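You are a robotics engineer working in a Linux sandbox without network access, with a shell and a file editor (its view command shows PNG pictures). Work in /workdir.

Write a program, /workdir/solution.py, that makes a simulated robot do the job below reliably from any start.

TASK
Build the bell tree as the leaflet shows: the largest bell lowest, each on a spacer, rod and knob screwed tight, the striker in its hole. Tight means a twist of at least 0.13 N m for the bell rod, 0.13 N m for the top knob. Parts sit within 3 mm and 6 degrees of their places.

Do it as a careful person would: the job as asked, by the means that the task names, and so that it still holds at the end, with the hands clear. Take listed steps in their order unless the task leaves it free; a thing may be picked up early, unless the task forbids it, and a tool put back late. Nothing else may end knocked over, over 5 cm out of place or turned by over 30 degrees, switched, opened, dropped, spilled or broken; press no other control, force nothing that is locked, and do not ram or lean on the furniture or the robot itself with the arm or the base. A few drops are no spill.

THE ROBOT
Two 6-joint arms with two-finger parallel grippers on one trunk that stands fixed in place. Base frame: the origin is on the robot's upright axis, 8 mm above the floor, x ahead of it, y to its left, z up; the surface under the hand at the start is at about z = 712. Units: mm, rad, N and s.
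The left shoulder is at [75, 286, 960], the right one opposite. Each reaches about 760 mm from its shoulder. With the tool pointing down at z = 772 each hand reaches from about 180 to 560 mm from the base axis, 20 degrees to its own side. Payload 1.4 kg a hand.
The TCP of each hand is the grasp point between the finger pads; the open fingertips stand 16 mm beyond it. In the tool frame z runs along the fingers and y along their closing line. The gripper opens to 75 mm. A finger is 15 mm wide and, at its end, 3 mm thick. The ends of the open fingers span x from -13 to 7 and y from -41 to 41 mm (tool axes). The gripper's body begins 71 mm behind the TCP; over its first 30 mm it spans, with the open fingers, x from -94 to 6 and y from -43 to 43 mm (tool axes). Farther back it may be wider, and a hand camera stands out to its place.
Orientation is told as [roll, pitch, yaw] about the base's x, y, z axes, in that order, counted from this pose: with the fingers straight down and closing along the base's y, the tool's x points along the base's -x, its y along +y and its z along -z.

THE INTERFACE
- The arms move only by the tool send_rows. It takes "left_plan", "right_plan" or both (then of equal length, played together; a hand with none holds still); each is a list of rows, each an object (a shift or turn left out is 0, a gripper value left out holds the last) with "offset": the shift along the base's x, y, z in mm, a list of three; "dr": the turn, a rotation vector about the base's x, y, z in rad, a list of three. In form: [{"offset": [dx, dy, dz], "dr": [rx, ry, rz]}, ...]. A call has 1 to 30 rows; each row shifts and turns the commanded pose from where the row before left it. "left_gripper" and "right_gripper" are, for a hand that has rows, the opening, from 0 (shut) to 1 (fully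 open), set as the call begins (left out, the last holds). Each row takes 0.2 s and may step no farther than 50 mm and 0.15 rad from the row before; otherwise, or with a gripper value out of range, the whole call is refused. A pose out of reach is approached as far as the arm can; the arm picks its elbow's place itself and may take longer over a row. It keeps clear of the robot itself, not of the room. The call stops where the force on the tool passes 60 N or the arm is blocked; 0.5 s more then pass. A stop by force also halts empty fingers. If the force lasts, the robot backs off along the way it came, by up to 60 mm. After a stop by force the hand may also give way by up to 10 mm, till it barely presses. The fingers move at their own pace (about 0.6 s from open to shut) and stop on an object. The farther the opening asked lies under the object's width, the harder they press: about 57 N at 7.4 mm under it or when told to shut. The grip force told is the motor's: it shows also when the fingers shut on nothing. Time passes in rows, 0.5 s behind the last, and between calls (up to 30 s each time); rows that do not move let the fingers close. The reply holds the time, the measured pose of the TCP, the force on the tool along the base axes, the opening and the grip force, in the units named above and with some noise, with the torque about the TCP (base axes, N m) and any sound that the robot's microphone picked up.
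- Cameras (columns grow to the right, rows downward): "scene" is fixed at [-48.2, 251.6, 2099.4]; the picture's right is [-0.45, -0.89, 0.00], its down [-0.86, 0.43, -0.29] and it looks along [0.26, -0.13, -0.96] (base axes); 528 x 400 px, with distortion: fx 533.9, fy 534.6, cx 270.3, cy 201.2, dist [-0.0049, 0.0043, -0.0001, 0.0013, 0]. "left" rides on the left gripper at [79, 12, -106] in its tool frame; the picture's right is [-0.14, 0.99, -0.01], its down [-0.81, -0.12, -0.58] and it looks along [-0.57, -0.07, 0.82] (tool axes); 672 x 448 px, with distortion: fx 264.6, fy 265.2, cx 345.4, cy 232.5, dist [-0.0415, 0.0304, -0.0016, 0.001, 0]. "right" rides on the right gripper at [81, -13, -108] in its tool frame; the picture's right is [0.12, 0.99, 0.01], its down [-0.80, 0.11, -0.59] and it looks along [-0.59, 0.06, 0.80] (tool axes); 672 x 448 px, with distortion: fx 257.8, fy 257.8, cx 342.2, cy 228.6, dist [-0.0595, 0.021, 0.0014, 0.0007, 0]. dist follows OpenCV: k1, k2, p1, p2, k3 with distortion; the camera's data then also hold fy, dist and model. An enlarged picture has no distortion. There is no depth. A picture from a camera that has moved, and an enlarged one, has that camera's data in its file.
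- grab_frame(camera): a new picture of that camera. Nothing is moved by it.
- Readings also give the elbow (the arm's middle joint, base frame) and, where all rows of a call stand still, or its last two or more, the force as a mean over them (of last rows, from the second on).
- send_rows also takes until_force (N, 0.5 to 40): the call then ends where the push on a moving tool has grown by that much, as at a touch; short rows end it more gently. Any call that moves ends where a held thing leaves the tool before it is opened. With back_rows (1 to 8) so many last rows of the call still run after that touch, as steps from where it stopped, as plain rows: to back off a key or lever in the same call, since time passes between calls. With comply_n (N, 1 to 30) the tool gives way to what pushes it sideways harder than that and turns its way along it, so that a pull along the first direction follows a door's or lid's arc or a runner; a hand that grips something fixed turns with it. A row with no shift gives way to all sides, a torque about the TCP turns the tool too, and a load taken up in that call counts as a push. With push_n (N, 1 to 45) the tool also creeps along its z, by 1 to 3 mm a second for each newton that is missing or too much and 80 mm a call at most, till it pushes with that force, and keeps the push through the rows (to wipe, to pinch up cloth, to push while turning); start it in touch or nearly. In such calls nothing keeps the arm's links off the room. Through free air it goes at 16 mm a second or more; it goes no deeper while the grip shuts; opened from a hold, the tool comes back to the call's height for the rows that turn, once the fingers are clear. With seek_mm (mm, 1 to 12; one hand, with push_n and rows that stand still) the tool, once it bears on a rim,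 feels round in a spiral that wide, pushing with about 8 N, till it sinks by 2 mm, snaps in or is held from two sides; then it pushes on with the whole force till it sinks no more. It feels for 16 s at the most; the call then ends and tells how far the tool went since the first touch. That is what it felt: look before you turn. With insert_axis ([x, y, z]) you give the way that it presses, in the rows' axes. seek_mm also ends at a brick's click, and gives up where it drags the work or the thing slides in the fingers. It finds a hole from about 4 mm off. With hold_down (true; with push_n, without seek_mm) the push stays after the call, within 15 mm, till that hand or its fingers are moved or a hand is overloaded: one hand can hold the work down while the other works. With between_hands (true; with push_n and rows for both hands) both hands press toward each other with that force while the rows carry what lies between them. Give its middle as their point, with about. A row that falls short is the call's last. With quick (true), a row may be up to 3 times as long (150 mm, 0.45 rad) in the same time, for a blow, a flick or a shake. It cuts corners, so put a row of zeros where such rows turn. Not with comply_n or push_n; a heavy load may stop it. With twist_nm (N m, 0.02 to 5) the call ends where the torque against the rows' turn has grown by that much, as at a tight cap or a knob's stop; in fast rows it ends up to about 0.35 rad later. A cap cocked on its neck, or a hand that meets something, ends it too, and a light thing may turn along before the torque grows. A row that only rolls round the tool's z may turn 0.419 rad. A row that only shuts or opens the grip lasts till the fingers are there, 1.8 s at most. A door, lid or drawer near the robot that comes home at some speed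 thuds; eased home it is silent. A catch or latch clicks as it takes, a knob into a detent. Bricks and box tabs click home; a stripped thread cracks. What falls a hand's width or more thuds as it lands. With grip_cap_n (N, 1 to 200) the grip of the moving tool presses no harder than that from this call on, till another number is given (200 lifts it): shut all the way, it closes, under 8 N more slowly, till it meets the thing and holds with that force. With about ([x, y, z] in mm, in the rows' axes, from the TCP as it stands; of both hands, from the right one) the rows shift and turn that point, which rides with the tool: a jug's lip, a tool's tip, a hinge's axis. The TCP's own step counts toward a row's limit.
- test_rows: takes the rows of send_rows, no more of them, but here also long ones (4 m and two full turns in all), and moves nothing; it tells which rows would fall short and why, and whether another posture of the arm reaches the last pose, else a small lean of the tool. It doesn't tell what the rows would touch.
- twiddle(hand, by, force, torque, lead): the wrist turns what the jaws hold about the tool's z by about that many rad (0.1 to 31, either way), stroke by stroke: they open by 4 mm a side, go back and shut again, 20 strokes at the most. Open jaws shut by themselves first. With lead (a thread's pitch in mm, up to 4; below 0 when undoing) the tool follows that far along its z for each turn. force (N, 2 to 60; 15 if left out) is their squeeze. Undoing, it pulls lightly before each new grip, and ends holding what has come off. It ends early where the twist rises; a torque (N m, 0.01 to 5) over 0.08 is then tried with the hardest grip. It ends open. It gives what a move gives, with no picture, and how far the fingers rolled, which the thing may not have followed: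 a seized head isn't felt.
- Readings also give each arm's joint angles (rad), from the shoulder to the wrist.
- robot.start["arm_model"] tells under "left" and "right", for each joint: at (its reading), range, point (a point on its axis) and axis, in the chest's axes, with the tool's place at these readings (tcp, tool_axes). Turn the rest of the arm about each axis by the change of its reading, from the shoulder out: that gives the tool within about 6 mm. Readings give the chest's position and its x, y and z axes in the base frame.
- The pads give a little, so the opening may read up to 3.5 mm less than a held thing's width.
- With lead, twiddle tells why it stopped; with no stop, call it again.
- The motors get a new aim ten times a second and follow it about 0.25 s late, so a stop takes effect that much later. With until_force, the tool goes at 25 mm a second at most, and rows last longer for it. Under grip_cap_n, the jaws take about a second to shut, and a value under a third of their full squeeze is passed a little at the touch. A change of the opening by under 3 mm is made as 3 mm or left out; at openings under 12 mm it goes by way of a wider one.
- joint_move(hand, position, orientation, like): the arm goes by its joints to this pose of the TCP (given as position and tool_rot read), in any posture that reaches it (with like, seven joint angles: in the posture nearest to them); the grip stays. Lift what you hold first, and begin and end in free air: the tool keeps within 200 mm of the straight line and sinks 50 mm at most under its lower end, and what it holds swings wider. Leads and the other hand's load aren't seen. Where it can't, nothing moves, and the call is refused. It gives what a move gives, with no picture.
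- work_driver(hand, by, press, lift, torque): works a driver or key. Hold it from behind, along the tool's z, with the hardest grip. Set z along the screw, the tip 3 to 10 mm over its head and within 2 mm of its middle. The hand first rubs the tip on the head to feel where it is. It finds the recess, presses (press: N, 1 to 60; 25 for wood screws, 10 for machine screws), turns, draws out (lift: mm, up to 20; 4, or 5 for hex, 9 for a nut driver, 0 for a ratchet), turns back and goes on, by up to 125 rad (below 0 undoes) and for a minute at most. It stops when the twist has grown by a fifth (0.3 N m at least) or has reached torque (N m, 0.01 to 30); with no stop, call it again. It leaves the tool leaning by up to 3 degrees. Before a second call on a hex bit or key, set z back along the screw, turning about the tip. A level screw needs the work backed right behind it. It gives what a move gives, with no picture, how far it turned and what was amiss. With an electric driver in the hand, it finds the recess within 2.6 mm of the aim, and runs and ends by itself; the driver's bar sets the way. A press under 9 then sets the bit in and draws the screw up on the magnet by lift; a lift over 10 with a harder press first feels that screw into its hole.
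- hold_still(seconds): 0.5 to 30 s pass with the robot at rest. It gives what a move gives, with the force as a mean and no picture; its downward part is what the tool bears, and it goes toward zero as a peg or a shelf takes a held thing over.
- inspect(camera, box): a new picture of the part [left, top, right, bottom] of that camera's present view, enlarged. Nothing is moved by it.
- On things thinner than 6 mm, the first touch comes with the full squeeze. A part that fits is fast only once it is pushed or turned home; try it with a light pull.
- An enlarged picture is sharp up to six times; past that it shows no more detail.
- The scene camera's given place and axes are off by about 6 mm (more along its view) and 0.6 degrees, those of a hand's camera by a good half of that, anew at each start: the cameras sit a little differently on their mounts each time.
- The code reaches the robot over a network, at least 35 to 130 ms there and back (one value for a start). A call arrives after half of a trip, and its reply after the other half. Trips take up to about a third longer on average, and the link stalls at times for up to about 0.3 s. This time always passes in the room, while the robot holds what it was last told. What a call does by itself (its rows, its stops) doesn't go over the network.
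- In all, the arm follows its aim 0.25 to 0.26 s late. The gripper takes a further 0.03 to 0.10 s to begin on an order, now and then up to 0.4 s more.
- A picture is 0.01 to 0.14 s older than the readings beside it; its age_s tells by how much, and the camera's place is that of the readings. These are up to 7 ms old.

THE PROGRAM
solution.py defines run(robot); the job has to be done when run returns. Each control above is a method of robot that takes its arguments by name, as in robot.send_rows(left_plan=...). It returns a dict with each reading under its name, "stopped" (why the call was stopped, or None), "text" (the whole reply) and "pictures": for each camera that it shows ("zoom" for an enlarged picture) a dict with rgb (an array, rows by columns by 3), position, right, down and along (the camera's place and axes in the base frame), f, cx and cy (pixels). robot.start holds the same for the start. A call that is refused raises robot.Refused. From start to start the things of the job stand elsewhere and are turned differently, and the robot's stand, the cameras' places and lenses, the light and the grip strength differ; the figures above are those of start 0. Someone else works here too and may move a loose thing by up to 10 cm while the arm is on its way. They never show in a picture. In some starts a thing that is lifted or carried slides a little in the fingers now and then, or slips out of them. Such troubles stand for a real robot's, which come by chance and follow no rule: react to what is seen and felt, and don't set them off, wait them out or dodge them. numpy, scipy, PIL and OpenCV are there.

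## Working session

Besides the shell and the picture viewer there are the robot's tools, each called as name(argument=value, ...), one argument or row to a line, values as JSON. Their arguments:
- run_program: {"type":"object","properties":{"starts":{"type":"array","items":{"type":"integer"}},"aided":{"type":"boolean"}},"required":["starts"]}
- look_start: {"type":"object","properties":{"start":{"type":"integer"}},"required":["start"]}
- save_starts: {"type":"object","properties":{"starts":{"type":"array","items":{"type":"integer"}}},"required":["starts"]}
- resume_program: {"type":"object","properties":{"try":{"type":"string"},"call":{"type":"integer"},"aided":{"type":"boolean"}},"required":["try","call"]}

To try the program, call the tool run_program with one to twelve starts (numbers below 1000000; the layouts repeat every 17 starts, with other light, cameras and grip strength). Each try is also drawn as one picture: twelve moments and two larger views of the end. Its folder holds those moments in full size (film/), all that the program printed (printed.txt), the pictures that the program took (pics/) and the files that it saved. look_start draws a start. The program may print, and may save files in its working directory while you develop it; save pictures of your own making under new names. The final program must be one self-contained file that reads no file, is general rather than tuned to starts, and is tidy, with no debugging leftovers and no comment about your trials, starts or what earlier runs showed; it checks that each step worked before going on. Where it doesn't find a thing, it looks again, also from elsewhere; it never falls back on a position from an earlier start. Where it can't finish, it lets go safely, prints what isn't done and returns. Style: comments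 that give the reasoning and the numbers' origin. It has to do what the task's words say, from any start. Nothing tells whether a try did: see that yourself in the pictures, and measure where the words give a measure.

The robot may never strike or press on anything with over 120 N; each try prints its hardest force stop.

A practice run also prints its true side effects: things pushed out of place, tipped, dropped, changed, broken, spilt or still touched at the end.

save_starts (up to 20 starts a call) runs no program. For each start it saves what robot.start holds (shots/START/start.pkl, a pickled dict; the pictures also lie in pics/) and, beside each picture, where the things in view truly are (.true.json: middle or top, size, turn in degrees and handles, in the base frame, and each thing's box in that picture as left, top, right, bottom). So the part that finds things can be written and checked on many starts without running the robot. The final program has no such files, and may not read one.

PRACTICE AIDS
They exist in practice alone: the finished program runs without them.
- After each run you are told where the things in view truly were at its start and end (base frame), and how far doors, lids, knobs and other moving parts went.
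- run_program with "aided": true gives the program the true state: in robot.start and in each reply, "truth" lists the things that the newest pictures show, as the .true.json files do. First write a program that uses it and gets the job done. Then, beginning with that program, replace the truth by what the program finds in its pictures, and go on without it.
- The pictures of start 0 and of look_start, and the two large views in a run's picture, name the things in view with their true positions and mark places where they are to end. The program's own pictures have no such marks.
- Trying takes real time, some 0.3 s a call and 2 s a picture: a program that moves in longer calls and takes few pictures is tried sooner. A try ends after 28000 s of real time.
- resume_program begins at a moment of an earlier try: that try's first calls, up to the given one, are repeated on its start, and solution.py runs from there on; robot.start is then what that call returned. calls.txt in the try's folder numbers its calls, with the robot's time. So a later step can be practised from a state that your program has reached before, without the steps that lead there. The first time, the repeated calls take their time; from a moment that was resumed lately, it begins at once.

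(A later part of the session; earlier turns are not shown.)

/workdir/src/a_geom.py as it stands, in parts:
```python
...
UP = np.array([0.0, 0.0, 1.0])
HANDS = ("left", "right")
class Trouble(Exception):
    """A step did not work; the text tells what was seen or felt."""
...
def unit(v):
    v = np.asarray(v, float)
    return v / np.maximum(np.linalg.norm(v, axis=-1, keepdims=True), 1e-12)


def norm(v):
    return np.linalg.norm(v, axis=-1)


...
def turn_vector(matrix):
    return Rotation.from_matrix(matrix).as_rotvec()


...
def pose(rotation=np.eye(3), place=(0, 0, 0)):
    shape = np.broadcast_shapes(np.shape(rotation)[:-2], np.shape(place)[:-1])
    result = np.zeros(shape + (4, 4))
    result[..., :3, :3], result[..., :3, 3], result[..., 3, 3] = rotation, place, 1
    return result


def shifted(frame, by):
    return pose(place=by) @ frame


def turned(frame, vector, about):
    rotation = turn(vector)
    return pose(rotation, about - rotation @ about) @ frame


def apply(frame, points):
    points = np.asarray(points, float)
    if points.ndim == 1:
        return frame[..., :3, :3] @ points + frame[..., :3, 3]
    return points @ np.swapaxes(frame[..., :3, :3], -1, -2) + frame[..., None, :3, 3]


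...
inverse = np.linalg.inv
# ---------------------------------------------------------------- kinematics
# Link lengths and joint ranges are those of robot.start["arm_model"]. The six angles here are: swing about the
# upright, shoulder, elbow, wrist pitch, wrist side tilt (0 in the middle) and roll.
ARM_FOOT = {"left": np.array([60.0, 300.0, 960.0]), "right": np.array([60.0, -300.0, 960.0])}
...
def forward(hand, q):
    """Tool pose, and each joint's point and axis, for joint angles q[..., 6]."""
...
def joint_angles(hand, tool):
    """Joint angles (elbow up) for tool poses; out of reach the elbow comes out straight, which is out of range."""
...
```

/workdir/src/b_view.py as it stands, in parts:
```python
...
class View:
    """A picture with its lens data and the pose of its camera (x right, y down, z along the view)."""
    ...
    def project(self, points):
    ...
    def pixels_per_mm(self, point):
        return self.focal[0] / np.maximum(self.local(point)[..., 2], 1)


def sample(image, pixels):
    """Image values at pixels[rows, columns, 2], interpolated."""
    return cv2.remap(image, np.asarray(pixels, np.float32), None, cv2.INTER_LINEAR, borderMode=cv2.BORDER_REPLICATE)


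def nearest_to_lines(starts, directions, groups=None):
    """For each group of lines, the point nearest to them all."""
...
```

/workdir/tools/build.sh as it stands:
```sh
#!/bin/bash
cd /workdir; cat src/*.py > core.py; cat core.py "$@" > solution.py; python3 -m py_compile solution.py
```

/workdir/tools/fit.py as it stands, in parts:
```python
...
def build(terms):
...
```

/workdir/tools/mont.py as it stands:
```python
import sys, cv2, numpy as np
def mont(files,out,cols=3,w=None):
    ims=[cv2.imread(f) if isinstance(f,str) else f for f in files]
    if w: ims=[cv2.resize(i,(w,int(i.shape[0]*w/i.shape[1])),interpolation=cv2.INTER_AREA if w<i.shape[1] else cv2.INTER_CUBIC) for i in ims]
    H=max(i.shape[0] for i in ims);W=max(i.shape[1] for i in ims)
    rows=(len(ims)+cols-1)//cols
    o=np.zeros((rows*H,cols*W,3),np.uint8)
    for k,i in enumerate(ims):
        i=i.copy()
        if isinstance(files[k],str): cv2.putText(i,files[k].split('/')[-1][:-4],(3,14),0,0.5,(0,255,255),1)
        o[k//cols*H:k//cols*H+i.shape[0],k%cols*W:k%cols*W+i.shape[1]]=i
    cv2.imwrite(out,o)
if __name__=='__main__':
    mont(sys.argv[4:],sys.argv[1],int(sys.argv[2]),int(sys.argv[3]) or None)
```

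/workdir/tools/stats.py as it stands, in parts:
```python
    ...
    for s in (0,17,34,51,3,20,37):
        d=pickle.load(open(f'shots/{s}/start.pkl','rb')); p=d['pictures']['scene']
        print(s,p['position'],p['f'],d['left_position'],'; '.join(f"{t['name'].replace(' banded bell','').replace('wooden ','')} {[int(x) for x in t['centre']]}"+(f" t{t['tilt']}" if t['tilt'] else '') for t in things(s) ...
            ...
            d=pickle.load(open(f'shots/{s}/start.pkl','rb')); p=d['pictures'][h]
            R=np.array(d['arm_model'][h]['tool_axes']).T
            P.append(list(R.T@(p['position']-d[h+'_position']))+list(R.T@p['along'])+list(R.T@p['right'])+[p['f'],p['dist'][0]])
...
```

run_program(
  starts=[0,3,9,10,15],
  aided=true,
)

```text
start 0: the program ran to its end; ended at 104 s after 90 calls; force stops 0; side effects: none; picture: runs/009_start0/film.png
truly, at the start (base frame, mm): wooden spacer middle [400.0, -337.0, 735.0], turned 26.0 degrees; red banded bell middle [398.0, 272.0, 735.0], turned -94.0 degrees; wooden spacer middle [464.0, -205.0, 735.0], turned 94.0 degrees; orange banded bell middle [227.0, 220.0, 735.0], turned 5.0 degrees; wooden spacer middle [271.0, -290.0, 735.0], turned 55.0 degrees; yellow banded bell middle [501.0, 424.0, 721.0], turned 139.0 degrees; wooden spacer middle [219.0, -346.0, 735.0], turned -160.0 degrees; green banded bell middle [240.0, 70.0, 735.0], turned 165.0 degrees; wooden spacer middle [490.0, -86.0, 735.0], turned 108.0 degrees; teal banded bell middle [560.0, 137.0, 721.0], turned -21.0 degrees; wooden spacer middle [302.0, -205.0, 735.0], turned -177.0 degrees; blue banded bell middle [385.0, 422.0, 728.0], turned -179.0 degrees; wooden spacer middle [294.0, -90.0, 735.0], turned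 -145.0 degrees; purple banded bell middle [571.0, 371.0, 721.0], turned 101.0 degrees; bell striker middle [445.0, -297.0, 792.0], turned -94.0 degrees; bell rod middle [447.0, -147.0, 822.0], turned -145.0 degrees
truly, at the end (base frame, mm): wooden spacer middle [400.0, -337.0, 735.0], turned 26.0 degrees; red banded bell middle [398.0, 272.0, 735.0], turned -94.0 degrees; wooden spacer middle [464.0, -205.0, 735.0], turned 94.0 degrees; orange banded bell middle [227.0, 220.0, 735.0], turned 5.0 degrees; wooden spacer middle [271.0, -290.0, 735.0], turned 55.0 degrees; yellow banded bell middle [501.0, 424.0, 721.0], turned 139.0 degrees; wooden spacer middle [219.0, -346.0, 735.0], turned -160.0 degrees; green banded bell middle [240.0, 70.0, 735.0], turned 165.0 degrees; wooden spacer middle [490.0, -86.0, 735.0], turned 108.0 degrees; teal banded bell middle [560.0, 137.0, 721.0], turned -21.0 degrees; wooden spacer middle [302.0, -205.0, 735.0], turned -177.0 degrees; blue banded bell middle [385.0, 422.0, 728.0], turned -179.0 degrees; wooden spacer middle [294.0, -90.0, 735.0], turned -145.0 degrees; purple banded bell middle [571.0, 371.0, 721.0], turned 101.0 degrees; bell striker middle [445.0, -297.0, 792.0], turned -94.0 degrees; bell rod middle [447.0, -147.0, 822.0], turned -145.0 degrees

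start 3: the program ran to its end; ended at 100 s after 90 calls; force stops 0; side effects: none; picture: runs/009_start3/film.png
truly, at the start (base frame, mm): wooden spacer middle [235.0, -64.0, 751.0], turned 19.0 degrees; red banded bell middle [389.0, 445.0, 747.0], turned -129.0 degrees; wooden spacer middle [441.0, -358.0, 751.0], turned -137.0 degrees; orange banded bell middle [248.0, 138.0, 750.0], turned -137.0 degrees; wooden spacer middle [509.0, -231.0, 751.0], turned -162.0 degrees; yellow banded bell middle [573.0, 430.0, 744.0], turned 83.0 degrees; wooden spacer middle [562.0, -171.0, 734.0], turned -94.0 degrees; green banded bell middle [344.0, -35.0, 750.0], turned -90.0 degrees; wooden spacer middle [454.0, -133.0, 751.0], turned 66.0 degrees; teal banded bell middle [416.0, 122.0, 750.0], turned 122.0 degrees; wooden spacer middle [295.0, -124.0, 751.0], turned 77.0 degrees; blue banded bell middle [394.0, 387.0, 750.0], turned -93.0 degrees; wooden spacer middle [235.0, -137.0, 751.0], turned 61.0 degrees; purple banded bell middle [579.0, 160.0, 742.0], turned -168.0 degrees; bell striker middle [486.0, -298.0, 810.0], turned -93.0 degrees; bell rod middle [493.0, -185.0, 841.0], turned -12.0 degrees
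truly, at the end (base frame, mm): wooden spacer middle [235.0, -64.0, 751.0], turned 19.0 degrees; red banded bell middle [389.0, 445.0, 747.0], turned -129.0 degrees; wooden spacer middle [441.0, -358.0, 751.0], turned -137.0 degrees; orange banded bell middle [248.0, 138.0, 750.0], turned -137.0 degrees; wooden spacer middle [509.0, -231.0, 751.0], turned -162.0 degrees; yellow banded bell middle [573.0, 430.0, 744.0], turned 83.0 degrees; wooden spacer middle [562.0, -171.0, 734.0], turned -94.0 degrees; green banded bell middle [344.0, -35.0, 750.0], turned -90.0 degrees; wooden spacer middle [454.0, -133.0, 751.0], turned 66.0 degrees; teal banded bell middle [416.0, 122.0, 750.0], turned 122.0 degrees; wooden spacer middle [295.0, -124.0, 751.0], turned 77.0 degrees; blue banded bell middle [394.0, 387.0, 750.0], turned -93.0 degrees; wooden spacer middle [235.0, -137.0, 751.0], turned 61.0 degrees; purple banded bell middle [579.0, 160.0, 742.0], turned -168.0 degrees; bell striker middle [486.0, -298.0, 810.0], turned -93.0 degrees; bell rod middle [493.0, -185.0, 841.0], turned -12.0 degrees

start 9: the program ran to its end; ended at 99 s after 90 calls; force stops 0; side effects: none; picture: runs/009_start9/film.png
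truly, at the start (base frame, mm): wooden spacer middle [494.0, -131.0, 734.0], turned 29.0 degrees; red banded bell middle [467.0, 267.0, 733.0], turned -95.0 degrees; wooden spacer middle [375.0, -63.0, 734.0], turned -151.0 degrees; orange banded bell middle [306.0, 249.0, 733.0], turned -84.0 degrees; wooden spacer middle [326.0, -127.0, 734.0], turned 65.0 degrees; yellow banded bell middle [549.0, 340.0, 733.0], turned -95.0 degrees; wooden spacer middle [289.0, -205.0, 734.0], turned -37.0 degrees; green banded bell middle [271.0, 113.0, 729.0], turned 127.0 degrees; wooden spacer middle [357.0, -126.0, 734.0], turned 98.0 degrees; teal banded bell middle [530.0, 409.0, 728.0], turned 20.0 degrees; wooden spacer middle [493.0, -231.0, 734.0], turned 10.0 degrees; blue banded bell middle [437.0, 355.0, 733.0], turned -95.0 degrees; wooden spacer middle [357.0, -219.0, 734.0], turned -91.0 degrees; purple banded bell middle [648.0, 258.0, 720.0], turned -16.0 degrees; bell striker middle [505.0, -296.0, 790.0], turned -95.0 degrees; bell rod middle [512.0, -191.0, 820.0], turned -145.0 degrees
truly, at the end (base frame, mm): wooden spacer middle [494.0, -131.0, 734.0], turned 29.0 degrees; red banded bell middle [467.0, 267.0, 733.0], turned -95.0 degrees; wooden spacer middle [375.0, -63.0, 734.0], turned -151.0 degrees; orange banded bell middle [306.0, 249.0, 733.0], turned -84.0 degrees; wooden spacer middle [326.0, -127.0, 734.0], turned 65.0 degrees; yellow banded bell middle [549.0, 340.0, 733.0], turned -95.0 degrees; wooden spacer middle [289.0, -205.0, 734.0], turned -37.0 degrees; green banded bell middle [271.0, 113.0, 729.0], turned 127.0 degrees; wooden spacer middle [357.0, -126.0, 734.0], turned 98.0 degrees; teal banded bell middle [530.0, 409.0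, 728.0], turned 20.0 degrees; wooden spacer middle [493.0, -231.0, 734.0], turned 10.0 degrees; blue banded bell middle [437.0, 355.0, 733.0], turned -95.0 degrees; wooden spacer middle [357.0, -219.0, 734.0], turned -91.0 degrees; purple banded bell middle [648.0, 258.0, 720.0], turned -16.0 degrees; bell striker middle [505.0, -296.0, 790.0], turned -95.0 degrees; bell rod middle [512.0, -191.0, 820.0], turned -145.0 degrees

start 10: the program ran to its end; ended at 94 s after 90 calls; force stops 0; side effects: none; picture: runs/009_start10/film.png
truly, at the start (base frame, mm): wooden spacer middle [222.0, -92.0, 745.0], turned -146.0 degrees; red banded bell middle [356.0, 527.0, 731.0], turned 179.0 degrees; wooden spacer middle [345.0, -221.0, 745.0], turned -72.0 degrees; orange banded bell middle [230.0, 126.0, 744.0], turned 5.0 degrees; wooden spacer middle [516.0, -18.0, 745.0], turned 49.0 degrees; yellow banded bell middle [544.0, 425.0, 731.0], turned 167.0 degrees; wooden spacer middle [432.0, -219.0, 745.0], turned -40.0 degrees; green banded bell middle [187.0, 331.0, 740.0], turned 82.0 degrees; wooden spacer middle [504.0, 22.0, 745.0], turned -125.0 degrees; teal banded bell middle [543.0, 133.0, 731.0], turned -4.0 degrees; wooden spacer middle [456.0, -149.0, 745.0], turned -79.0 degrees; blue banded bell middle [327.0, 206.0, 744.0], turned 84.0 degrees; wooden spacer middle [276.0, -310.0, 745.0], turned -52.0 degrees; purple banded bell middle [537.0, 335.0, 731.0], turned 60.0 degrees; bell striker middle [486.0, -195.0, 802.0], turned -87.0 degrees; bell rod middle [477.0, -43.0, 832.0], turned -150.0 degrees
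truly, at the end (base frame, mm): wooden spacer middle [222.0, -92.0, 745.0], turned -146.0 degrees; red banded bell middle [356.0, 527.0, 731.0], turned 179.0 degrees; wooden spacer middle [345.0, -221.0, 745.0], turned -72.0 degrees; orange banded bell middle [230.0, 126.0, 744.0], turned 5.0 degrees; wooden spacer middle [516.0, -18.0, 745.0], turned 49.0 degrees; yellow banded bell middle [544.0, 425.0, 731.0], turned 167.0 degrees; wooden spacer middle [432.0, -219.0, 745.0], turned -40.0 degrees; green banded bell middle [187.0, 331.0, 740.0], turned 82.0 degrees; wooden spacer middle [504.0, 22.0, 745.0], turned -125.0 degrees; teal banded bell middle [543.0, 133.0, 731.0], turned -4.0 degrees; wooden spacer middle [456.0, -149.0, 745.0], turned -79.0 degrees; blue banded bell middle [327.0, 206.0, 744.0], turned 84.0 degrees; wooden spacer middle [276.0, -310.0, 745.0], turned -52.0 degrees; purple banded bell middle [537.0, 335.0, 731.0], turned 60.0 degrees; bell striker middle [486.0, -195.0, 802.0], turned -87.0 degrees; bell rod middle [477.0, -43.0, 832.0], turned -150.0 degrees
STOP stopped in row 8 (right hand): the arm was blocked; the commanded pose is now the measured one
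STOP stopped in row 4 (right hand): the arm was blocked (forearm on something outside); the commanded pose is now the measured one

start 15: the program ran to its end; ended at 104 s after 90 calls; force stops 0; side effects: none; picture: runs/009_start15/film.png
truly, at the start (base frame, mm): wooden spacer middle [291.0, -331.0, 748.0], turned -13.0 degrees; red banded bell middle [332.0, 93.0, 748.0], turned -131.0 degrees; wooden spacer middle [385.0, -344.0, 748.0], turned 170.0 degrees; orange banded bell middle [384.0, 465.0, 741.0], turned 111.0 degrees; wooden spacer middle [561.0, -46.0, 748.0], turned 22.0 degrees; yellow banded bell middle [568.0, 107.0, 748.0], turned 54.0 degrees; wooden spacer middle [576.0, -345.0, 748.0], turned -23.0 degrees; green banded bell middle [285.0, 214.0, 748.0], turned -92.0 degrees; wooden spacer middle [441.0, -323.0, 748.0], turned -107.0 degrees; teal banded bell middle [551.0, 466.0, 741.0], turned 169.0 degrees; wooden spacer middle [513.0, -359.0, 748.0], turned 148.0 degrees; blue banded bell middle [395.0, 392.0, 748.0], turned -88.0 degrees; wooden spacer middle [587.0, -147.0, 748.0], turned 178.0 degrees; purple banded bell middle [609.0, 24.0, 734.0], turned -85.0 degrees; bell striker middle [546.0, -274.0, 807.0], turned -88.0 degrees; bell rod middle [531.0, -161.0, 838.0], turned 118.0 degrees
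truly, at the end (base frame, mm): wooden spacer middle [291.0, -331.0, 748.0], turned -13.0 degrees; red banded bell middle [332.0, 93.0, 748.0], turned -131.0 degrees; wooden spacer middle [385.0, -344.0, 748.0], turned 170.0 degrees; orange banded bell middle [384.0, 465.0, 741.0], turned 111.0 degrees; wooden spacer middle [561.0, -46.0, 748.0], turned 22.0 degrees; yellow banded bell middle [568.0, 107.0, 748.0], turned 54.0 degrees; wooden spacer middle [576.0, -345.0, 748.0], turned -23.0 degrees; green banded bell middle [285.0, 214.0, 748.0], turned -92.0 degrees; wooden spacer middle [441.0, -323.0, 748.0], turned -107.0 degrees; teal banded bell middle [551.0, 466.0, 741.0], turned 169.0 degrees; wooden spacer middle [513.0, -359.0, 748.0], turned 148.0 degrees; blue banded bell middle [395.0, 392.0, 748.0], turned -88.0 degrees; wooden spacer middle [587.0, -147.0, 748.0], turned 178.0 degrees; purple banded bell middle [609.0, 24.0, 734.0], turned -85.0 degrees; bell striker middle [546.0, -274.0, 807.0], turned -88.0 degrees; bell rod middle [531.0, -161.0, 838.0], turned 118.0 degrees
```

```bash
cd /workdir; df -h . | tail -1; python3 - <<E
import sys,glob; sys.path[:0]=['.','tools']
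from lib0 import *
from mont import mont
ims=[]
for d in sorted(glob.glob('runs/009*')):
    L=pickle.load(open(d+'/log.pkl','rb'))['log']
    ims+=[e['pic']['rgb'][124:324,236:436,::-1].copy() for e in L if e['tag']=='tip']
    print([e['read'][e['cam']+'_opening'] for e in L if e['tag']=='f'])
mont(ims,'my/m.png',8)
E
```

```text
/dev/vda        252G  2.2G   79G   3% /
[75.0, 18.5, 75.0, 18.8]
[75.2, 18.8, 74.8, 18.4]
[75.0, 18.5, 75.0, 18.5]
[75.1, 18.8, 75.1, 18.3]
[75.0, 18.4, 75.0, 18.4]
```

View /workdir/my/m.png

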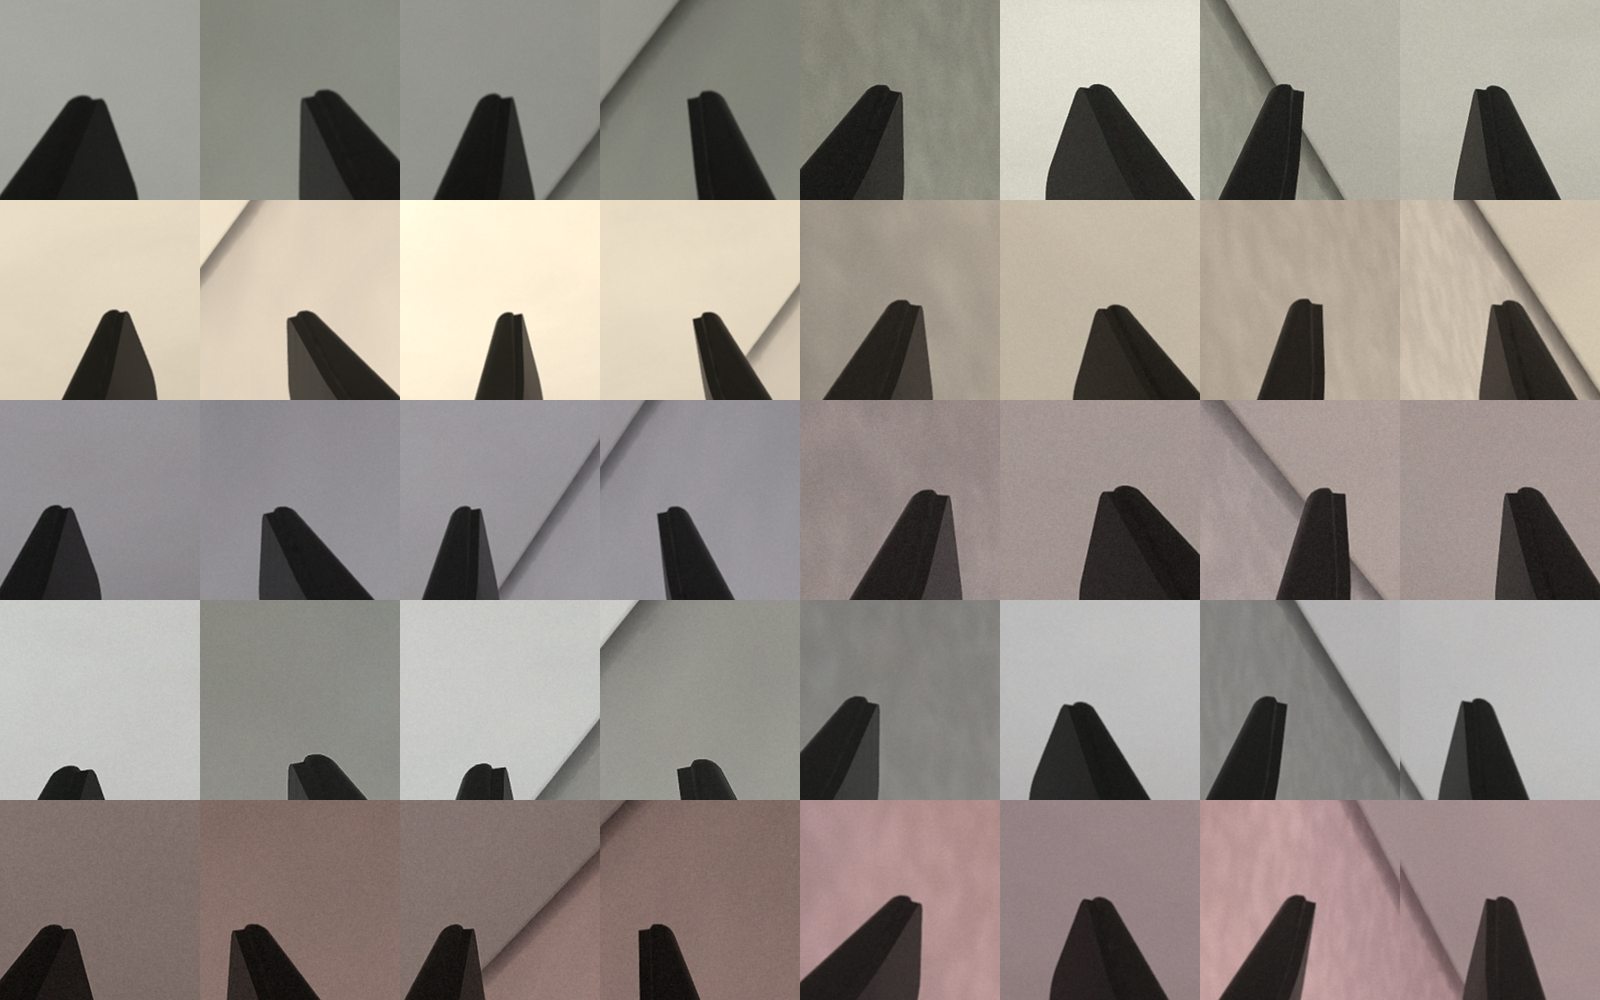

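```bash
cd /workdir; python3 - <<E
import sys,glob; sys.path[:0]=['.','tools']
from lib0 import *
from mont import mont
L=pickle.load(open('runs/009_start10/log.pkl','rb'))['log']
R=[e for e in L if e['cam']=='right' and e['tag'] in('survey','f')]
for e in R[:6]+R[-3:]: print(e['read']['right_position'],e['read']['right_tool_rot'],e['read']['right_elbow'],e['read']['stopped'],e['read']['right_contact_force'])
mont([R[i]['pic']['rgb'][::-1,::-1,::-1].copy() for i in (0,2,11,12)]+sorted(glob.glob('runs/009_start10/film/*'))[6::5],'my/m.png',3,520)
E
```

```text
[327.5, -475.5, 1007.1] [0.0, -0.37, -0.494] [79.0, -313.0, 1224.1] None [0.2, 0.3, -0.5]
[327.2, -477.3, 1007.3] [-0.012, -0.374, -0.492] [79.0, -313.0, 1224.1] None [0.5, 0.5, -0.3]
[289.4, -480.3, 1008.0] [-0.096, 0.182, 1.049] [76.2, -307.1, 1223.9] None [1.4, -0.6, 0.1]
[298.5, -417.9, 1007.8] [-0.357, 0.183, 0.702] [53.9, -299.2, 1223.1] None [1.2, -0.4, 0.1]
[336.3, -331.1, 1009.1] [-0.107, 0.098, 0.874] [110.1, -295.9, 1222.0] None [-0.2, -0.8, -0.6]
[239.5, -221.3, 1059.0] [-0.185, -0.422, 1.229] [-37.0, -344.0, 1192.0] None [1.5, -0.1, 2.2]
[278.1, -328.4, 1057.9] [0.162, -0.164, -0.693] [28.0, -290.9, 1219.0] None [-0.2, 0.3, -0.9]
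[296.8, -378.9, 1009.5] [0.162, 0.004, -1.386] [54.0, -297.0, 1222.9] None [0.1, 1.1, -0.2]
[280.9, -435.1, 1013.8] [0.258, -0.227, -0.145] [82.9, -318.0, 1223.9] None [-0.9, 4.7, -0.6]
```

View /workdir/my/m.png

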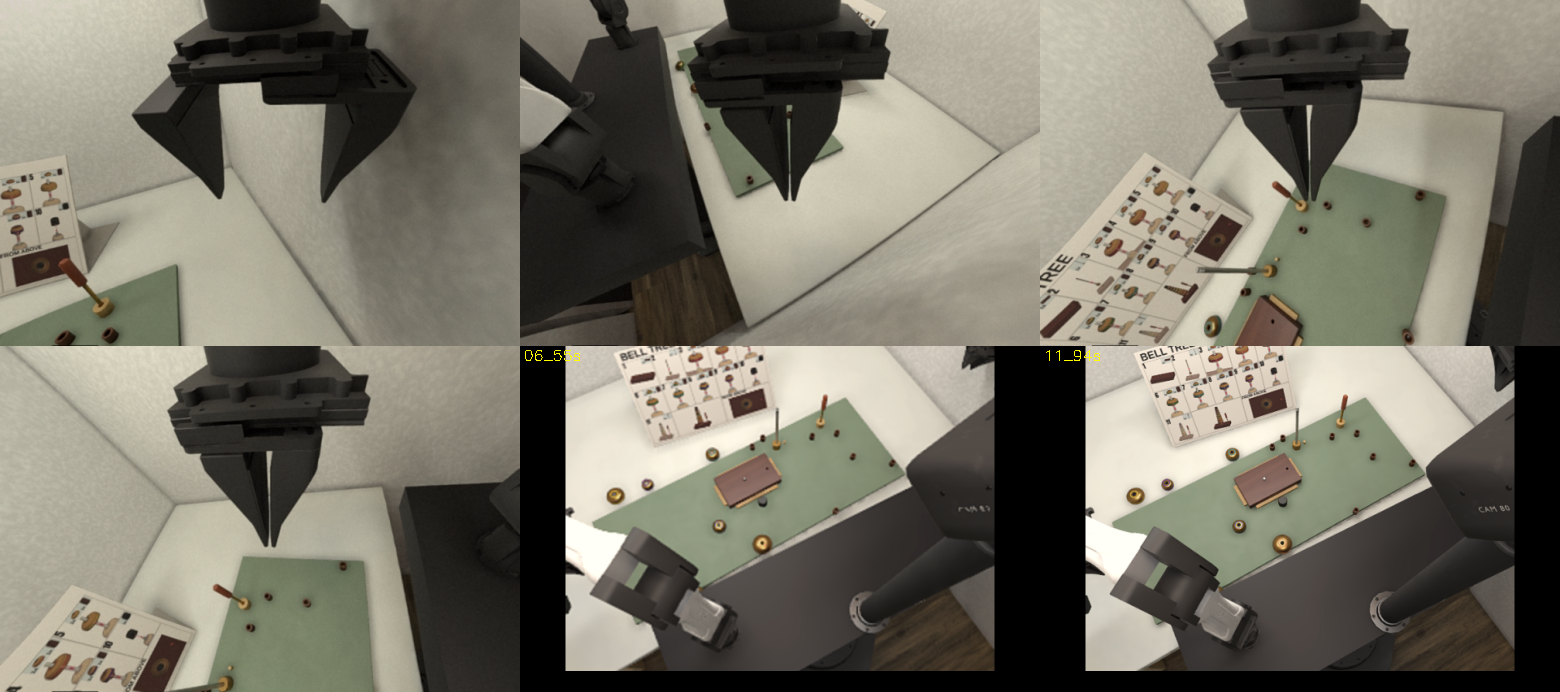

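```bash
cd /workdir
cat > src/c_calib.py <<'E'


# ---------------------------------------------------------- self-calibration
# The readings come from the motors. The links stand off them by an offset in each joint, by a sag under the
# hand's weight and by the play of the swing joint, and the camera sits a little off its told place. All that is
# found anew at each start, from the fingertips in the hand's own camera and from pictures of the table.

FINGER_END = np.array([6.3, 1.4, 14.8])     # middle of the last 1.5 mm of a finger as its camera sees it; y from the pad
HAND_WEIGHT_AT = np.array([-44.0, 0.0, -120.0])
SWING_PLAY = 0.0025
# Expected size of: 6 offsets, 4 sags (rad at a lever of 300 mm), the play, 3 turns of the camera on its bracket.
ERROR_MEAN = np.radians([0, 0, 0, 0, 0, 0, -0.3, -0.1, -0.9, -1.2, -0.1, 0, 0, 0])
ERROR_SPREAD = np.radians([2, 1.5, 1.5, 4, 3, 4, 0.3, 0.4, 0.8, 1.2, 0.04, 0.25, 0.25, 0.25])
JOINT_SCATTER = np.radians([0.05, 0.04, 0.05, 0.06, 0.08, 0.08])


class ArmModel:
    """Turns poses as they are read into true ones, and back."""

    def __init__(self, hand, start):
        told = start["arm_model"][hand]
        tool = pose(Rotation.from_matrix(np.transpose(told["tool_axes"])).as_matrix(),
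                    np.add(told["tcp"], ARM_FOOT[hand] * UP))
        self.hand = hand
        self.told_mount = inverse(tool) @ View(start["pictures"][hand]).frame
        self.mount_shift = np.zeros(3)
        self.errors = ERROR_MEAN.copy()

    def mount(self, errors=None):
        """The camera in tool axes. It turns about the fingertips, since those were measured directly."""
        errors = self.errors if errors is None else errors
        return turned(shifted(self.told_mount, self.mount_shift), errors[11:], FINGER_END * [1, 0, 1])

    def joint_error(self, q, play, errors=None):
        errors = self.errors if errors is None else errors
        tool, points, axes = forward(self.hand, q)
        lever = np.cross(axes, apply(tool, HAND_WEIGHT_AT)[..., None, :] - points)[..., 2] / 300
        return errors[:6] + lever * np.r_[0, errors[6:10], 0] + np.multiply.outer(play, np.eye(6)[0]) * errors[10]

    def true_pose(self, read, play):
        q = joint_angles(self.hand, read)
        return forward(self.hand, q + self.joint_error(q, play))[0]

    def read_joints(self, true):
        q = joint_angles(self.hand, true)
        return q - self.joint_error(q - self.joint_error(q, 0.0), 0.0)

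    def register(self, view, play):
        """Give a new picture the true poses of its camera and tool."""
        view.hand, view.play = self.hand, play
        view.joints = joint_angles(self.hand, view.frame @ inverse(self.told_mount))
        self.correct(view)

    def correct(self, view, scatter=0.0):
        view.tool = forward(self.hand, view.joints + self.joint_error(view.joints, view.play) + scatter)[0]
        view.frame = view.tool @ self.mount()

    def fit_mount(self, sightings):
        """Shift the camera so that its lines of sight meet the fingertips; gives the worst miss."""
        tips, sights = map(np.array, zip(*sightings))
        rays = unit(sights @ self.told_mount[:3, :3].T)
        place = nearest_to_lines(tips, rays)[0]
        self.mount_shift = place - self.told_mount[:3, 3]
        return norm(np.cross(tips - place, rays)).max()


def finger_end(side, opening):
    return FINGER_END * [1, side, 1] + [0, side * opening / 2, 0]


def find_finger_end(view, side):
    """Line of sight to a fingertip: the black finger rises from the picture's lower edge against a light ground."""
    expected = apply(view.tool, finger_end(side, view.opening))
    pixel, scale = view.project(expected), view.pixels_per_mm(expected)
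    across = unit(view.project(expected + view.tool[:3, 1]) - pixel)
    offsets = np.stack(np.meshgrid(*map(np.arange, view.size)), -1) - pixel
    sideways, outward = offsets @ across / scale, offsets @ [across[1], -across[0]] / scale
    window = (np.abs(sideways) < 10) & (np.abs(outward + 2) < 13)
    grey = cv2.GaussianBlur(view.rgb.astype(np.float32).mean(2), (0, 0), 0.8)
    black, ground = np.percentile(grey[window], [1, 60])
    labels, count = ndimage.label(window & (grey < 0.55 * black + 0.45 * ground))
    if count == 0 or black > 0.6 * ground:
        return None
    finger = labels == 1 + np.bincount(labels.ravel())[1:].argmax()
    end = np.sort(outward[finger])[-8:].mean()
    weight = np.clip((outward[finger] - end + 1.5) * scale + 0.5, 0, 1)
    return view.sights(pixel + np.average(offsets[finger], axis=0, weights=weight))[0]


def gripper_mask(view, margin=1.5):
    """Where the camera sees its own gripper."""
    mask = np.zeros(view.size[::-1], np.uint8)
    for piece in gripper_pieces(view.opening):
        pixels = np.clip(view.project(apply(view.tool, piece)), -2e4, 2e4)
        cv2.fillConvexPoly(mask, cv2.convexHull(np.round(pixels).astype(np.int32)), 1)
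    reach = int(round(margin * view.pixels_per_mm(view.tool[:3, 3])))
    return cv2.dilate(mask, cv2.getStructuringElement(cv2.MORPH_ELLIPSE, (2 * reach + 1,) * 2)) > 0


def feature_tracks(views):
    """Spots that are seen in several pictures: arrays of picture number, spot number and line of sight."""
    sift = cv2.SIFT_create(600, contrastThreshold=0.015, enable_precise_upscale=True)
    sights, looks = [], []
    for view in views:
        free = (~gripper_mask(view, 8)).astype(np.uint8)
        spots, look = sift.detectAndCompute(cv2.cvtColor(view.rgb, cv2.COLOR_RGB2GRAY), free)
        sights.append(view.sights([spot.pt for spot in spots]) if spots else np.zeros((0, 3)))
        looks.append(np.sqrt(look / look.sum(1, keepdims=True)) if spots else np.zeros((0, 128)))
    first = np.cumsum([0] + [len(s) for s in sights])
    links = []
    for i, j in itertools.combinations([k for k in range(len(views)) if len(sights[k]) > 20], 2):
        unlike = 1 - looks[i] @ looks[j].T
        partner, two = unlike.argmin(1), np.partition(unlike, 1, axis=1)
        mine = np.nonzero((unlike.argmin(0)[partner] == np.arange(len(partner))) & (two[:, 0] < 0.55 * two[:, 1]))[0]
        if len(mine) < 18:
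            continue
        _, fits = cv2.findEssentialMat(sights[i][mine, :2], sights[j][partner[mine], :2], np.eye(3),
                                       cv2.USAC_MAGSAC, 0.999, 1 / views[i].focal[0])
        if fits is not None and np.count_nonzero(fits) >= 16:
            links += [(two[k, 0], first[i] + k, first[j] + partner[k]) for k in mine[fits.ravel() > 0]]
    # Join the best links first, and never two spots of one picture: the leaflet repeats its drawings.
    picture = np.repeat(np.arange(len(views)), np.diff(first))
    groups = [{int(p): k} for k, p in enumerate(picture)]
    for _, a, b in sorted(links):
        if not groups[a].keys() & groups[b].keys():
            joined = {**groups[a], **groups[b]}
            for k in joined.values():
                groups[k] = joined
    keep = np.array([len(group) >= 4 for group in groups], bool)
    if keep.sum() < 300:
        raise Trouble("the pictures share too few spots to calibrate the arms")
    spot = np.unique(np.array([min(group.values()) for group in groups])[keep], return_inverse=True)[1]
    return picture[keep], spot, np.vstack(sights)[keep]


def calibrate(models, views):
    """Bundle adjustment of both arms' errors; gives, for each hand, how many sightings fit within a pixel."""
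    picture, spot, sight = feature_tracks(views)
    count, size = len(views), len(ERROR_MEAN)
    joints, play = np.array([v.joints for v in views]), np.array([v.play for v in views])
    side = np.array([HANDS.index(v.hand) for v in views])
    focal = np.array([v.focal[0] for v in views])[picture]
    mean = np.r_[ERROR_MEAN, ERROR_MEAN, np.zeros(6 * count)]
    spread = np.r_[ERROR_SPREAD, ERROR_SPREAD, np.tile(JOINT_SCATTER, count)]

    def cameras(state):
        values, frames = mean + spread * state, np.zeros((count, 4, 4))
        for k, hand in enumerate(HANDS):
            own, errors = side == k, values[k * size:(k + 1) * size]
            q = joints[own] + models[hand].joint_error(joints[own], play[own], errors)
            frames[own] = forward(hand, q + values[2 * size:].reshape(-1, 6)[own])[0] @ models[hand].mount(errors)
        return frames

    def blocks(values, column, columns):
        return sparse.bsr_matrix((values, column, np.arange(len(column) + 1)),
                                 shape=(len(column) * values.shape[1], columns * values.shape[2])).tocsr()

    state = np.zeros(len(mean))
    frames = cameras(state)
    points = nearest_to_lines(frames[picture, :3, 3], unit((frames[picture, :3, :3] @ sight[..., None])[..., 0]), spot)
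    # Misses start at some 20 pixels (4 degrees); what counts as a mismatch is narrowed down from there.
    for tolerance in (30, 30, 20, 10, 6, 4, 3, 2, 1.5, 1, 1, 0.7, 0.7, 0.7):
        slope = np.zeros((6 * count, len(state)))
        for k in range(len(state)):
            moved = cameras(state + 1e-3 * (np.arange(len(state)) == k))
            slope[:, k] = 1e3 * np.hstack([moved[:, :3, 3] - frames[:, :3, 3], turn_vector(
                moved[:, :3, :3] @ np.swapaxes(frames[:, :3, :3], 1, 2))]).ravel()
        to_local = np.swapaxes(frames[picture, :3, :3], 1, 2)
        reach = points[spot] - frames[picture, :3, 3]
        local = (to_local @ reach[..., None])[..., 0]
        depth = np.maximum(local[:, 2:], 100)
        flat = local[:, :2] / depth
        miss = focal[:, None] * (flat - sight[:, :2])
        weight = (local[:, 2] > 100) / np.sqrt(tolerance ** 2 + 2 * norm(miss) ** 2)
        by_point = (to_local[:, :2] - flat[..., None] * to_local[:, 2:]) * (weight * focal / depth[:, 0])[:, None, None]
        by_camera = blocks(np.concatenate([-by_point, np.cross(by_point, reach[:, None])], 2), picture, count)
        stiffness = np.tile(1e-6 * np.eye(3), (len(points), 1, 1))
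        np.add.at(stiffness, spot, np.swapaxes(by_point, 1, 2) @ by_point)
        give = blocks(inverse(stiffness), np.arange(len(points)), len(points))
        by_point, pull = blocks(by_point, spot, len(points)), (miss * weight[:, None]).ravel()
        coupling = (by_camera.T @ by_point).toarray()
        reduced = (by_camera.T @ by_camera).toarray() - coupling @ (give @ coupling.T)
        gradient = by_camera.T @ pull - coupling @ (give @ (by_point.T @ pull))
        step = -np.linalg.solve(slope.T @ reduced @ slope + np.eye(len(state)), slope.T @ gradient + state)
        points -= (give @ (by_point.T @ pull + coupling.T @ (slope @ step))).reshape(-1, 3)
        state += step
        frames = cameras(state)
    values = mean + spread * state
    for k, hand in enumerate(HANDS):
        models[hand].errors = values[k * size:(k + 1) * size]
    for view, scatter in zip(views, values[2 * size:].reshape(-1, 6)):
        models[view.hand].correct(view, scatter)
    good = norm(miss) < 1
    return np.bincount(side[picture[good]], minlength=2), points[np.bincount(spot[good], minlength=len(points)) >= 5]
E
cat >> src/a_geom.py <<'E'


# The gripper in tool axes, from the task's figures and as the other hand's camera sees it. A finger is a wedge;
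# each row is z, the x of its back and its thickness there. Its front, toward the camera, is straight at x = 7.
FINGER_SECTIONS = [(16, -2, 3), (0, -16, 5), (-25, -40, 10), (-45, -70, 16), (-52, -96, 19), (-71, -96, 19)]
FINGER_FRONT = 7.0


def box_corners(*spans):
    return np.array(list(itertools.product(*spans)), float)


def gripper_pieces(opening):
    """Corners of convex pieces that make up the fingers, the gripper's body and the wrist."""
    pieces = [np.vstack([box_corners((FINGER_FRONT, back), side * (opening / 2 + np.array([0, thick])), [z])
                         for z, back, thick in pair])
              for side in (-1, 1) for pair in zip(FINGER_SECTIONS, FINGER_SECTIONS[1:])]
    return pieces + [box_corners((-94, 7), (-46, 46), (-82, -58)), box_corners((-92, -13), (-31, 31), (-195, -82))]
E
cat > tools/off.py <<'E'
import sys,pickle,glob,time,os; sys.path[:0]=['/workdir','/workdir/tools']
os.system('/workdir/tools/build.sh')
from core import *
from stats import things
from mont import mont
np.set_printoptions(precision=2,suppress=True,linewidth=200)
E
cat > tools/t_cal.py <<'E'
from off import *
for d in sorted(glob.glob('runs/009*')):
    L=pickle.load(open(d+'/log.pkl','rb')); M={h:ArmModel(h,L['start']) for h in HANDS}; V=[]; pq=0; play=0
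    for e in L['log']:
        v=View(e['pic']); h=e['cam']; v.opening=e['read'][h+'_opening']; M[h].register(v,0.); play=np.clip(play+(v.joints[0]-pq)/SWING_PLAY,-1,1); pq=v.joints[0]; v.play=play; v.tag=e['tag']; V.append(v)
    for h in HANDS:
        T=[v for v in V if v.hand==h and v.tag=='tip']
        S=[(finger_end(s,v.opening),find_finger_end(v,s)) for v,s in zip(T,(-1,1,-1,1))]
        m=M[h].fit_mount(S); C=M[h].mount(); c=[apply(inverse(C),t) for t,s in S]
        print(h,round(m,2),M[h].mount_shift,np.array([(s[1]*a[2]-a)[0] for s,a in zip(S,c)]))
    t=time.time(); n,P=calibrate(M,[v for v in V if v.tag=='survey']); print(d,n,len(P),round(time.time()-t,1))
    for h in HANDS: print(np.degrees(M[h].errors))
    for v in V:
        if v.tag!='survey': M[v.hand].correct(v)
    pickle.dump((M,V,P),open('my/cal_%s.pkl'%d.split('start')[-1],'wb'))
mont([np.where(gripper_mask(v,0)[...,None],v.rgb//2+[[[90,0,0]]],v.rgb).astype('u1')[...,::-1] for v in (V[0],V[1],V[3],V[4],V[6],V[-2])],'my/m.png',3,500)
E
python3 tools/t_cal.py
```

```text
left 0.16 [-4.02 -0.57  5.95] [ 0.01 -0.07 -0.09  0.15]
right 7.55 [-8.72  3.92  8.16] [ 3.53 -0.55 -4.05  1.12]
runs/009_start0 [1674 1818] 354 5.4
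[ 1.14  0.39  0.06  2.65 -1.92 -1.22 -0.28  0.04 -1.57 -4.21 -0.1  -0.29 -0.27 -0.35]
[ 1.41 -0.86 -0.99 -0.35 -0.73 -0.47 -0.59 -0.67 -2.32 -3.58 -0.12 -0.05  0.49  0.2 ]
left 0.17 [ 1.83 -0.81  0.49] [ 0.07 -0.05 -0.15  0.14]
right 0.23 [-2.85 -0.23  4.46] [ 0.04 -0.02 -0.11  0.07]
runs/009_start10 [2485 2323] 437 5.7
[-0.24  0.21  0.31 -1.51  0.36  0.9  -0.42 -0.01 -1.47 -4.28 -0.09 -0.08 -0.24 -0.31]
[-1.45  0.04  0.37 -0.26 -2.63 -0.   -0.44 -0.1  -1.16 -2.9  -0.1   0.09 -0.44 -0.36]
left 0.23 [-4.11  2.77  7.34] [-0.02 -0.04 -0.12  0.16]
right 0.17 [-1.17 -2.07  0.13] [ 0.06 -0.01 -0.13  0.1 ]
runs/009_start15 [2488 2296] 465 5.3
[-1.76 -0.04 -0.53 -2.09  0.72  0.15 -0.3  -0.25 -1.23 -2.69 -0.09  0.18 -0.32 -0.35]
[-2.64 -0.17  0.5   2.47 -1.05 -3.94 -0.47  0.12 -1.9  -4.16 -0.12  0.08 -0.13 -0.16]
left 8.67 [-1.32 -1.71  7.7 ] [-2.85 -2.51  7.45 -2.51]
right 0.2 [-2.38  3.23  4.43] [ 0.06 -0.08 -0.17  0.19]
runs/009_start3 [2243 2253] 445 5.0
[ 0.61  0.46  0.18  0.9  -1.89  0.67 -0.25 -0.33 -1.06 -1.38 -0.1   0.01 -0.22 -1.32]
[ 0.74  0.3   0.02 -0.87 -0.09  2.72 -0.33  0.06 -1.39 -3.72 -0.11  0.08 -0.26 -0.28]
left 0.15 [0.68 4.19 3.02] [ 0.07 -0.01 -0.13  0.08]
right 0.22 [-1.03 -0.09  1.03] [ 0.09 -0.06 -0.2   0.17]
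runs/009_start9 [2035 2144] 401 5.2
[ 1.06  0.41  0.23 -0.81  2.24 -0.69 -0.36 -0.1  -1.14 -3.55 -0.12  0.14 -0.27 -0.21]
[ 0.68  0.53 -0.2  -0.91  2.31  2.4  -0.35  0.   -1.21 -2.58 -0.09  0.03 -0.07 -0.31]
```

View /workdir/my/m.png

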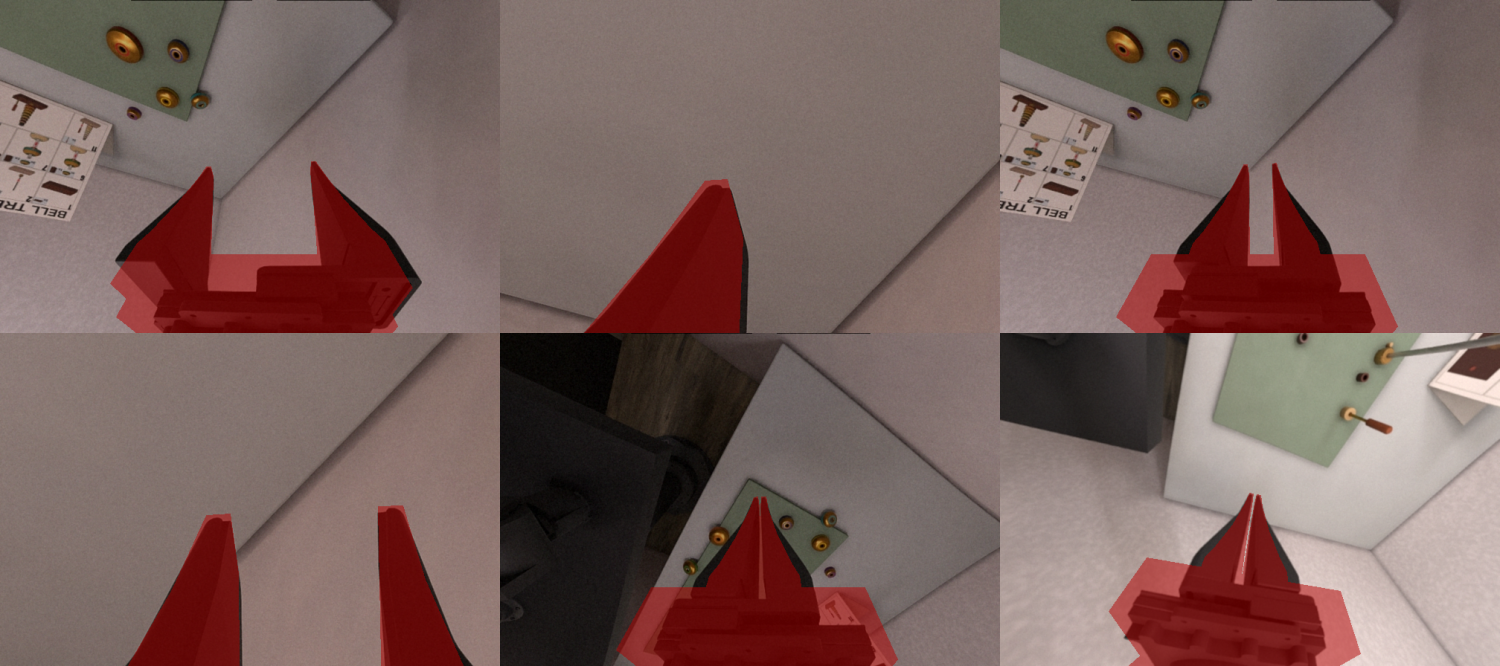

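```bash
cd /workdir; python3 - <<'E'
s=open('src/c_calib.py').read()
s=s.replace("""    labels, count = ndimage.label(window & (grey < 0.55 * black + 0.45 * ground))
    if count == 0 or black > 0.6 * ground:
        return None
    finger = labels == 1 + np.bincount(labels.ravel())[1:].argmax()
""","""    labels, count = ndimage.label(ndimage.binary_opening(window & (grey < 0.8 * black + 0.2 * ground), iterations=3))
    if count == 0 or black > 0.6 * ground:
        return None
    core = labels == 1 + np.bincount(labels.ravel())[1:].argmax()
    finger = ndimage.binary_dilation(core, iterations=int(1.5 * scale), mask=grey < 0.5 * (black + ground))
""").replace("6.3, 1.4, 14.8","6.3, 1.6, 14.8")
open('src/c_calib.py','w').write(s)
s=open('src/a_geom.py').read()
s=s.replace("[(16, -2, 3), (0, -16, 5), (-25, -40, 10), (-45, -70, 16), (-52, -96, 19), (-71, -96, 19)]","[(16, -4, 3), (0, -20, 5), (-12, -32, 7.5), (-38, -64, 17), (-52, -96, 20), (-71, -96, 20)]")
open('src/a_geom.py','w').write(s)
E
python3 tools/t_cal.py | grep -v '^\['
cat > tools/t_f.py <<'E'
from off import *
import core
src=open('core.py').read(); src=src[src.index('def calibrate'):]; src=src[:src.index('    values = mean + spread * state\n    for k')]+"    return np.bincount(side[picture],np.log1p(2*norm(miss)**2/.49)/2)+[state@state,0], np.degrees((mean+spread*state)[[11,12,13,25,26,27]])\n"
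for s in (0,15,10):
    M,V,P=pickle.load(open(f'my/cal_{s}.pkl','rb')); 
    for h in HANDS:
        T=[v for v in V if v.hand==h and v.tag in('tip','f')]; a,b=T[0],T[1]
        g=np.stack(np.meshgrid(np.arange(672),np.arange(448)),-1); w=sample(a.rgb,a.project(a.place+100*b.sights(g.reshape(-1,2))@a.frame[:3,:3].T).reshape(448,672,2)).mean(2).astype('f4')
        z=cv2.GaussianBlur(b.rgb.mean(2).astype('f4'),(0,0),6); print('plain-zoom',cv2.findTransformECC(z,w,np.eye(2,3,dtype='f4'),cv2.MOTION_TRANSLATION)[1][:,2]/6)
    V=[v for v in V if v.tag=='survey']; pic,sp,si=feature_tracks(V); out=[]
    for k,dx,dy in ((1,0,0),(.995,0,0),(1.005,0,0),(1,-1,0),(1,1,0),(1,0,-1),(1,0,1)):
        ns=dict(vars(core)); ns['feature_tracks']=lambda v:(pic,sp,si*[k,k,1]+[dx/260,dy/260,0]); exec(src,ns); out.append(ns['calibrate'](M,V))
    c=np.array([o[0] for o in out])
    for n,i,u in (('f%',1,.5),('cx',3,1),('cy',5,1)): print(s,n,u*(c[i]-c[i+1])/2/(c[i]+c[i+1]-2*c[0]),'+-',u/np.sqrt(abs(c[i]+c[i+1]-2*c[0])/2),out[i+1][1]-out[0][1])
E
python3 tools/t_f.py
```

```text
left 0.05 [-3.61 -0.5   5.24] [-0.03 -0.04  0.04  0.03]
right 0.32 [-3.22  1.59  2.49] [ 0.08  0.01 -0.2   0.13]
runs/009_start0 [1692 1895] 365 5.2
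left 0.11 [ 2.31 -0.78 -0.27] [ 0.04 -0.01 -0.02 -0.01]
right 0.21 [-2.44 -0.32  3.72] [-0.    0.01  0.03 -0.06]
runs/009_start10 [2515 2345] 444 5.6
left 0.23 [-3.62  2.81  6.59] [-0.06 -0.    0.01  0.03]
right 0.17 [-0.71 -2.15 -0.64] [ 0.02  0.03 -0.   -0.04]
runs/009_start15 [2475 2292] 461 5.4
left 0.28 [-0.49  1.16  8.56] [ 0.08 -0.02 -0.06  0.  ]
right 0.13 [-1.93  3.15  3.69] [ 0.02 -0.05 -0.04  0.05]
runs/009_start3 [2210 2236] 439 5.4
left 0.13 [1.12 4.25 2.28] [ 0.03  0.03  0.   -0.05]
right 0.1 [-0.58 -0.11  0.26] [ 0.04 -0.03 -0.06  0.04]
runs/009_start9 [2006 2126] 398 5.4
plain-zoom [-0.5   0.41]
plain-zoom [-0.44 -0.07]
0 f% [-0.22 -0.1 ] +- [0.11 0.15] [ 0.02 -0.08 -0.06 -0.01 -0.08  0.03]
0 cx [0.49 0.49] +- [0.17 0.21] [ 0.07 -0.02  0.48  0.06 -0.01  0.69]
0 cy [0.74 0.9 ] +- [0.27 0.35] [-0.03  0.16 -0.    0.    0.16  0.08]
plain-zoom [-0.44  0.27]
plain-zoom [-0.5   0.04]
15 f% [-0.34 -0.1 ] +- [0.09 0.12] [ 0.01 -0.07  0.    0.01 -0.05  0.04]
15 cx [0.48 0.24] +- [0.13 0.17] [0.04 0.01 0.61 0.02 0.02 0.85]
15 cy [0.75 0.65] +- [0.22 0.25] [-0.02  0.14 -0.03  0.01  0.15 -0.04]
plain-zoom [-0.42  0.25]
plain-zoom [-0.46 -0.14]
10 f% [-0.36 -0.33] +- [0.1  0.14] [ 0.   -0.06  0.05 -0.02 -0.07  0.03]
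10 cx [0.55 0.44] +- [0.15 0.22] [0.07 0.03 0.69 0.06 0.04 0.58]
10 cy [0.91 0.81] +- [0.23 0.27] [-0.03  0.14 -0.09  0.02  0.14 -0.05]
```

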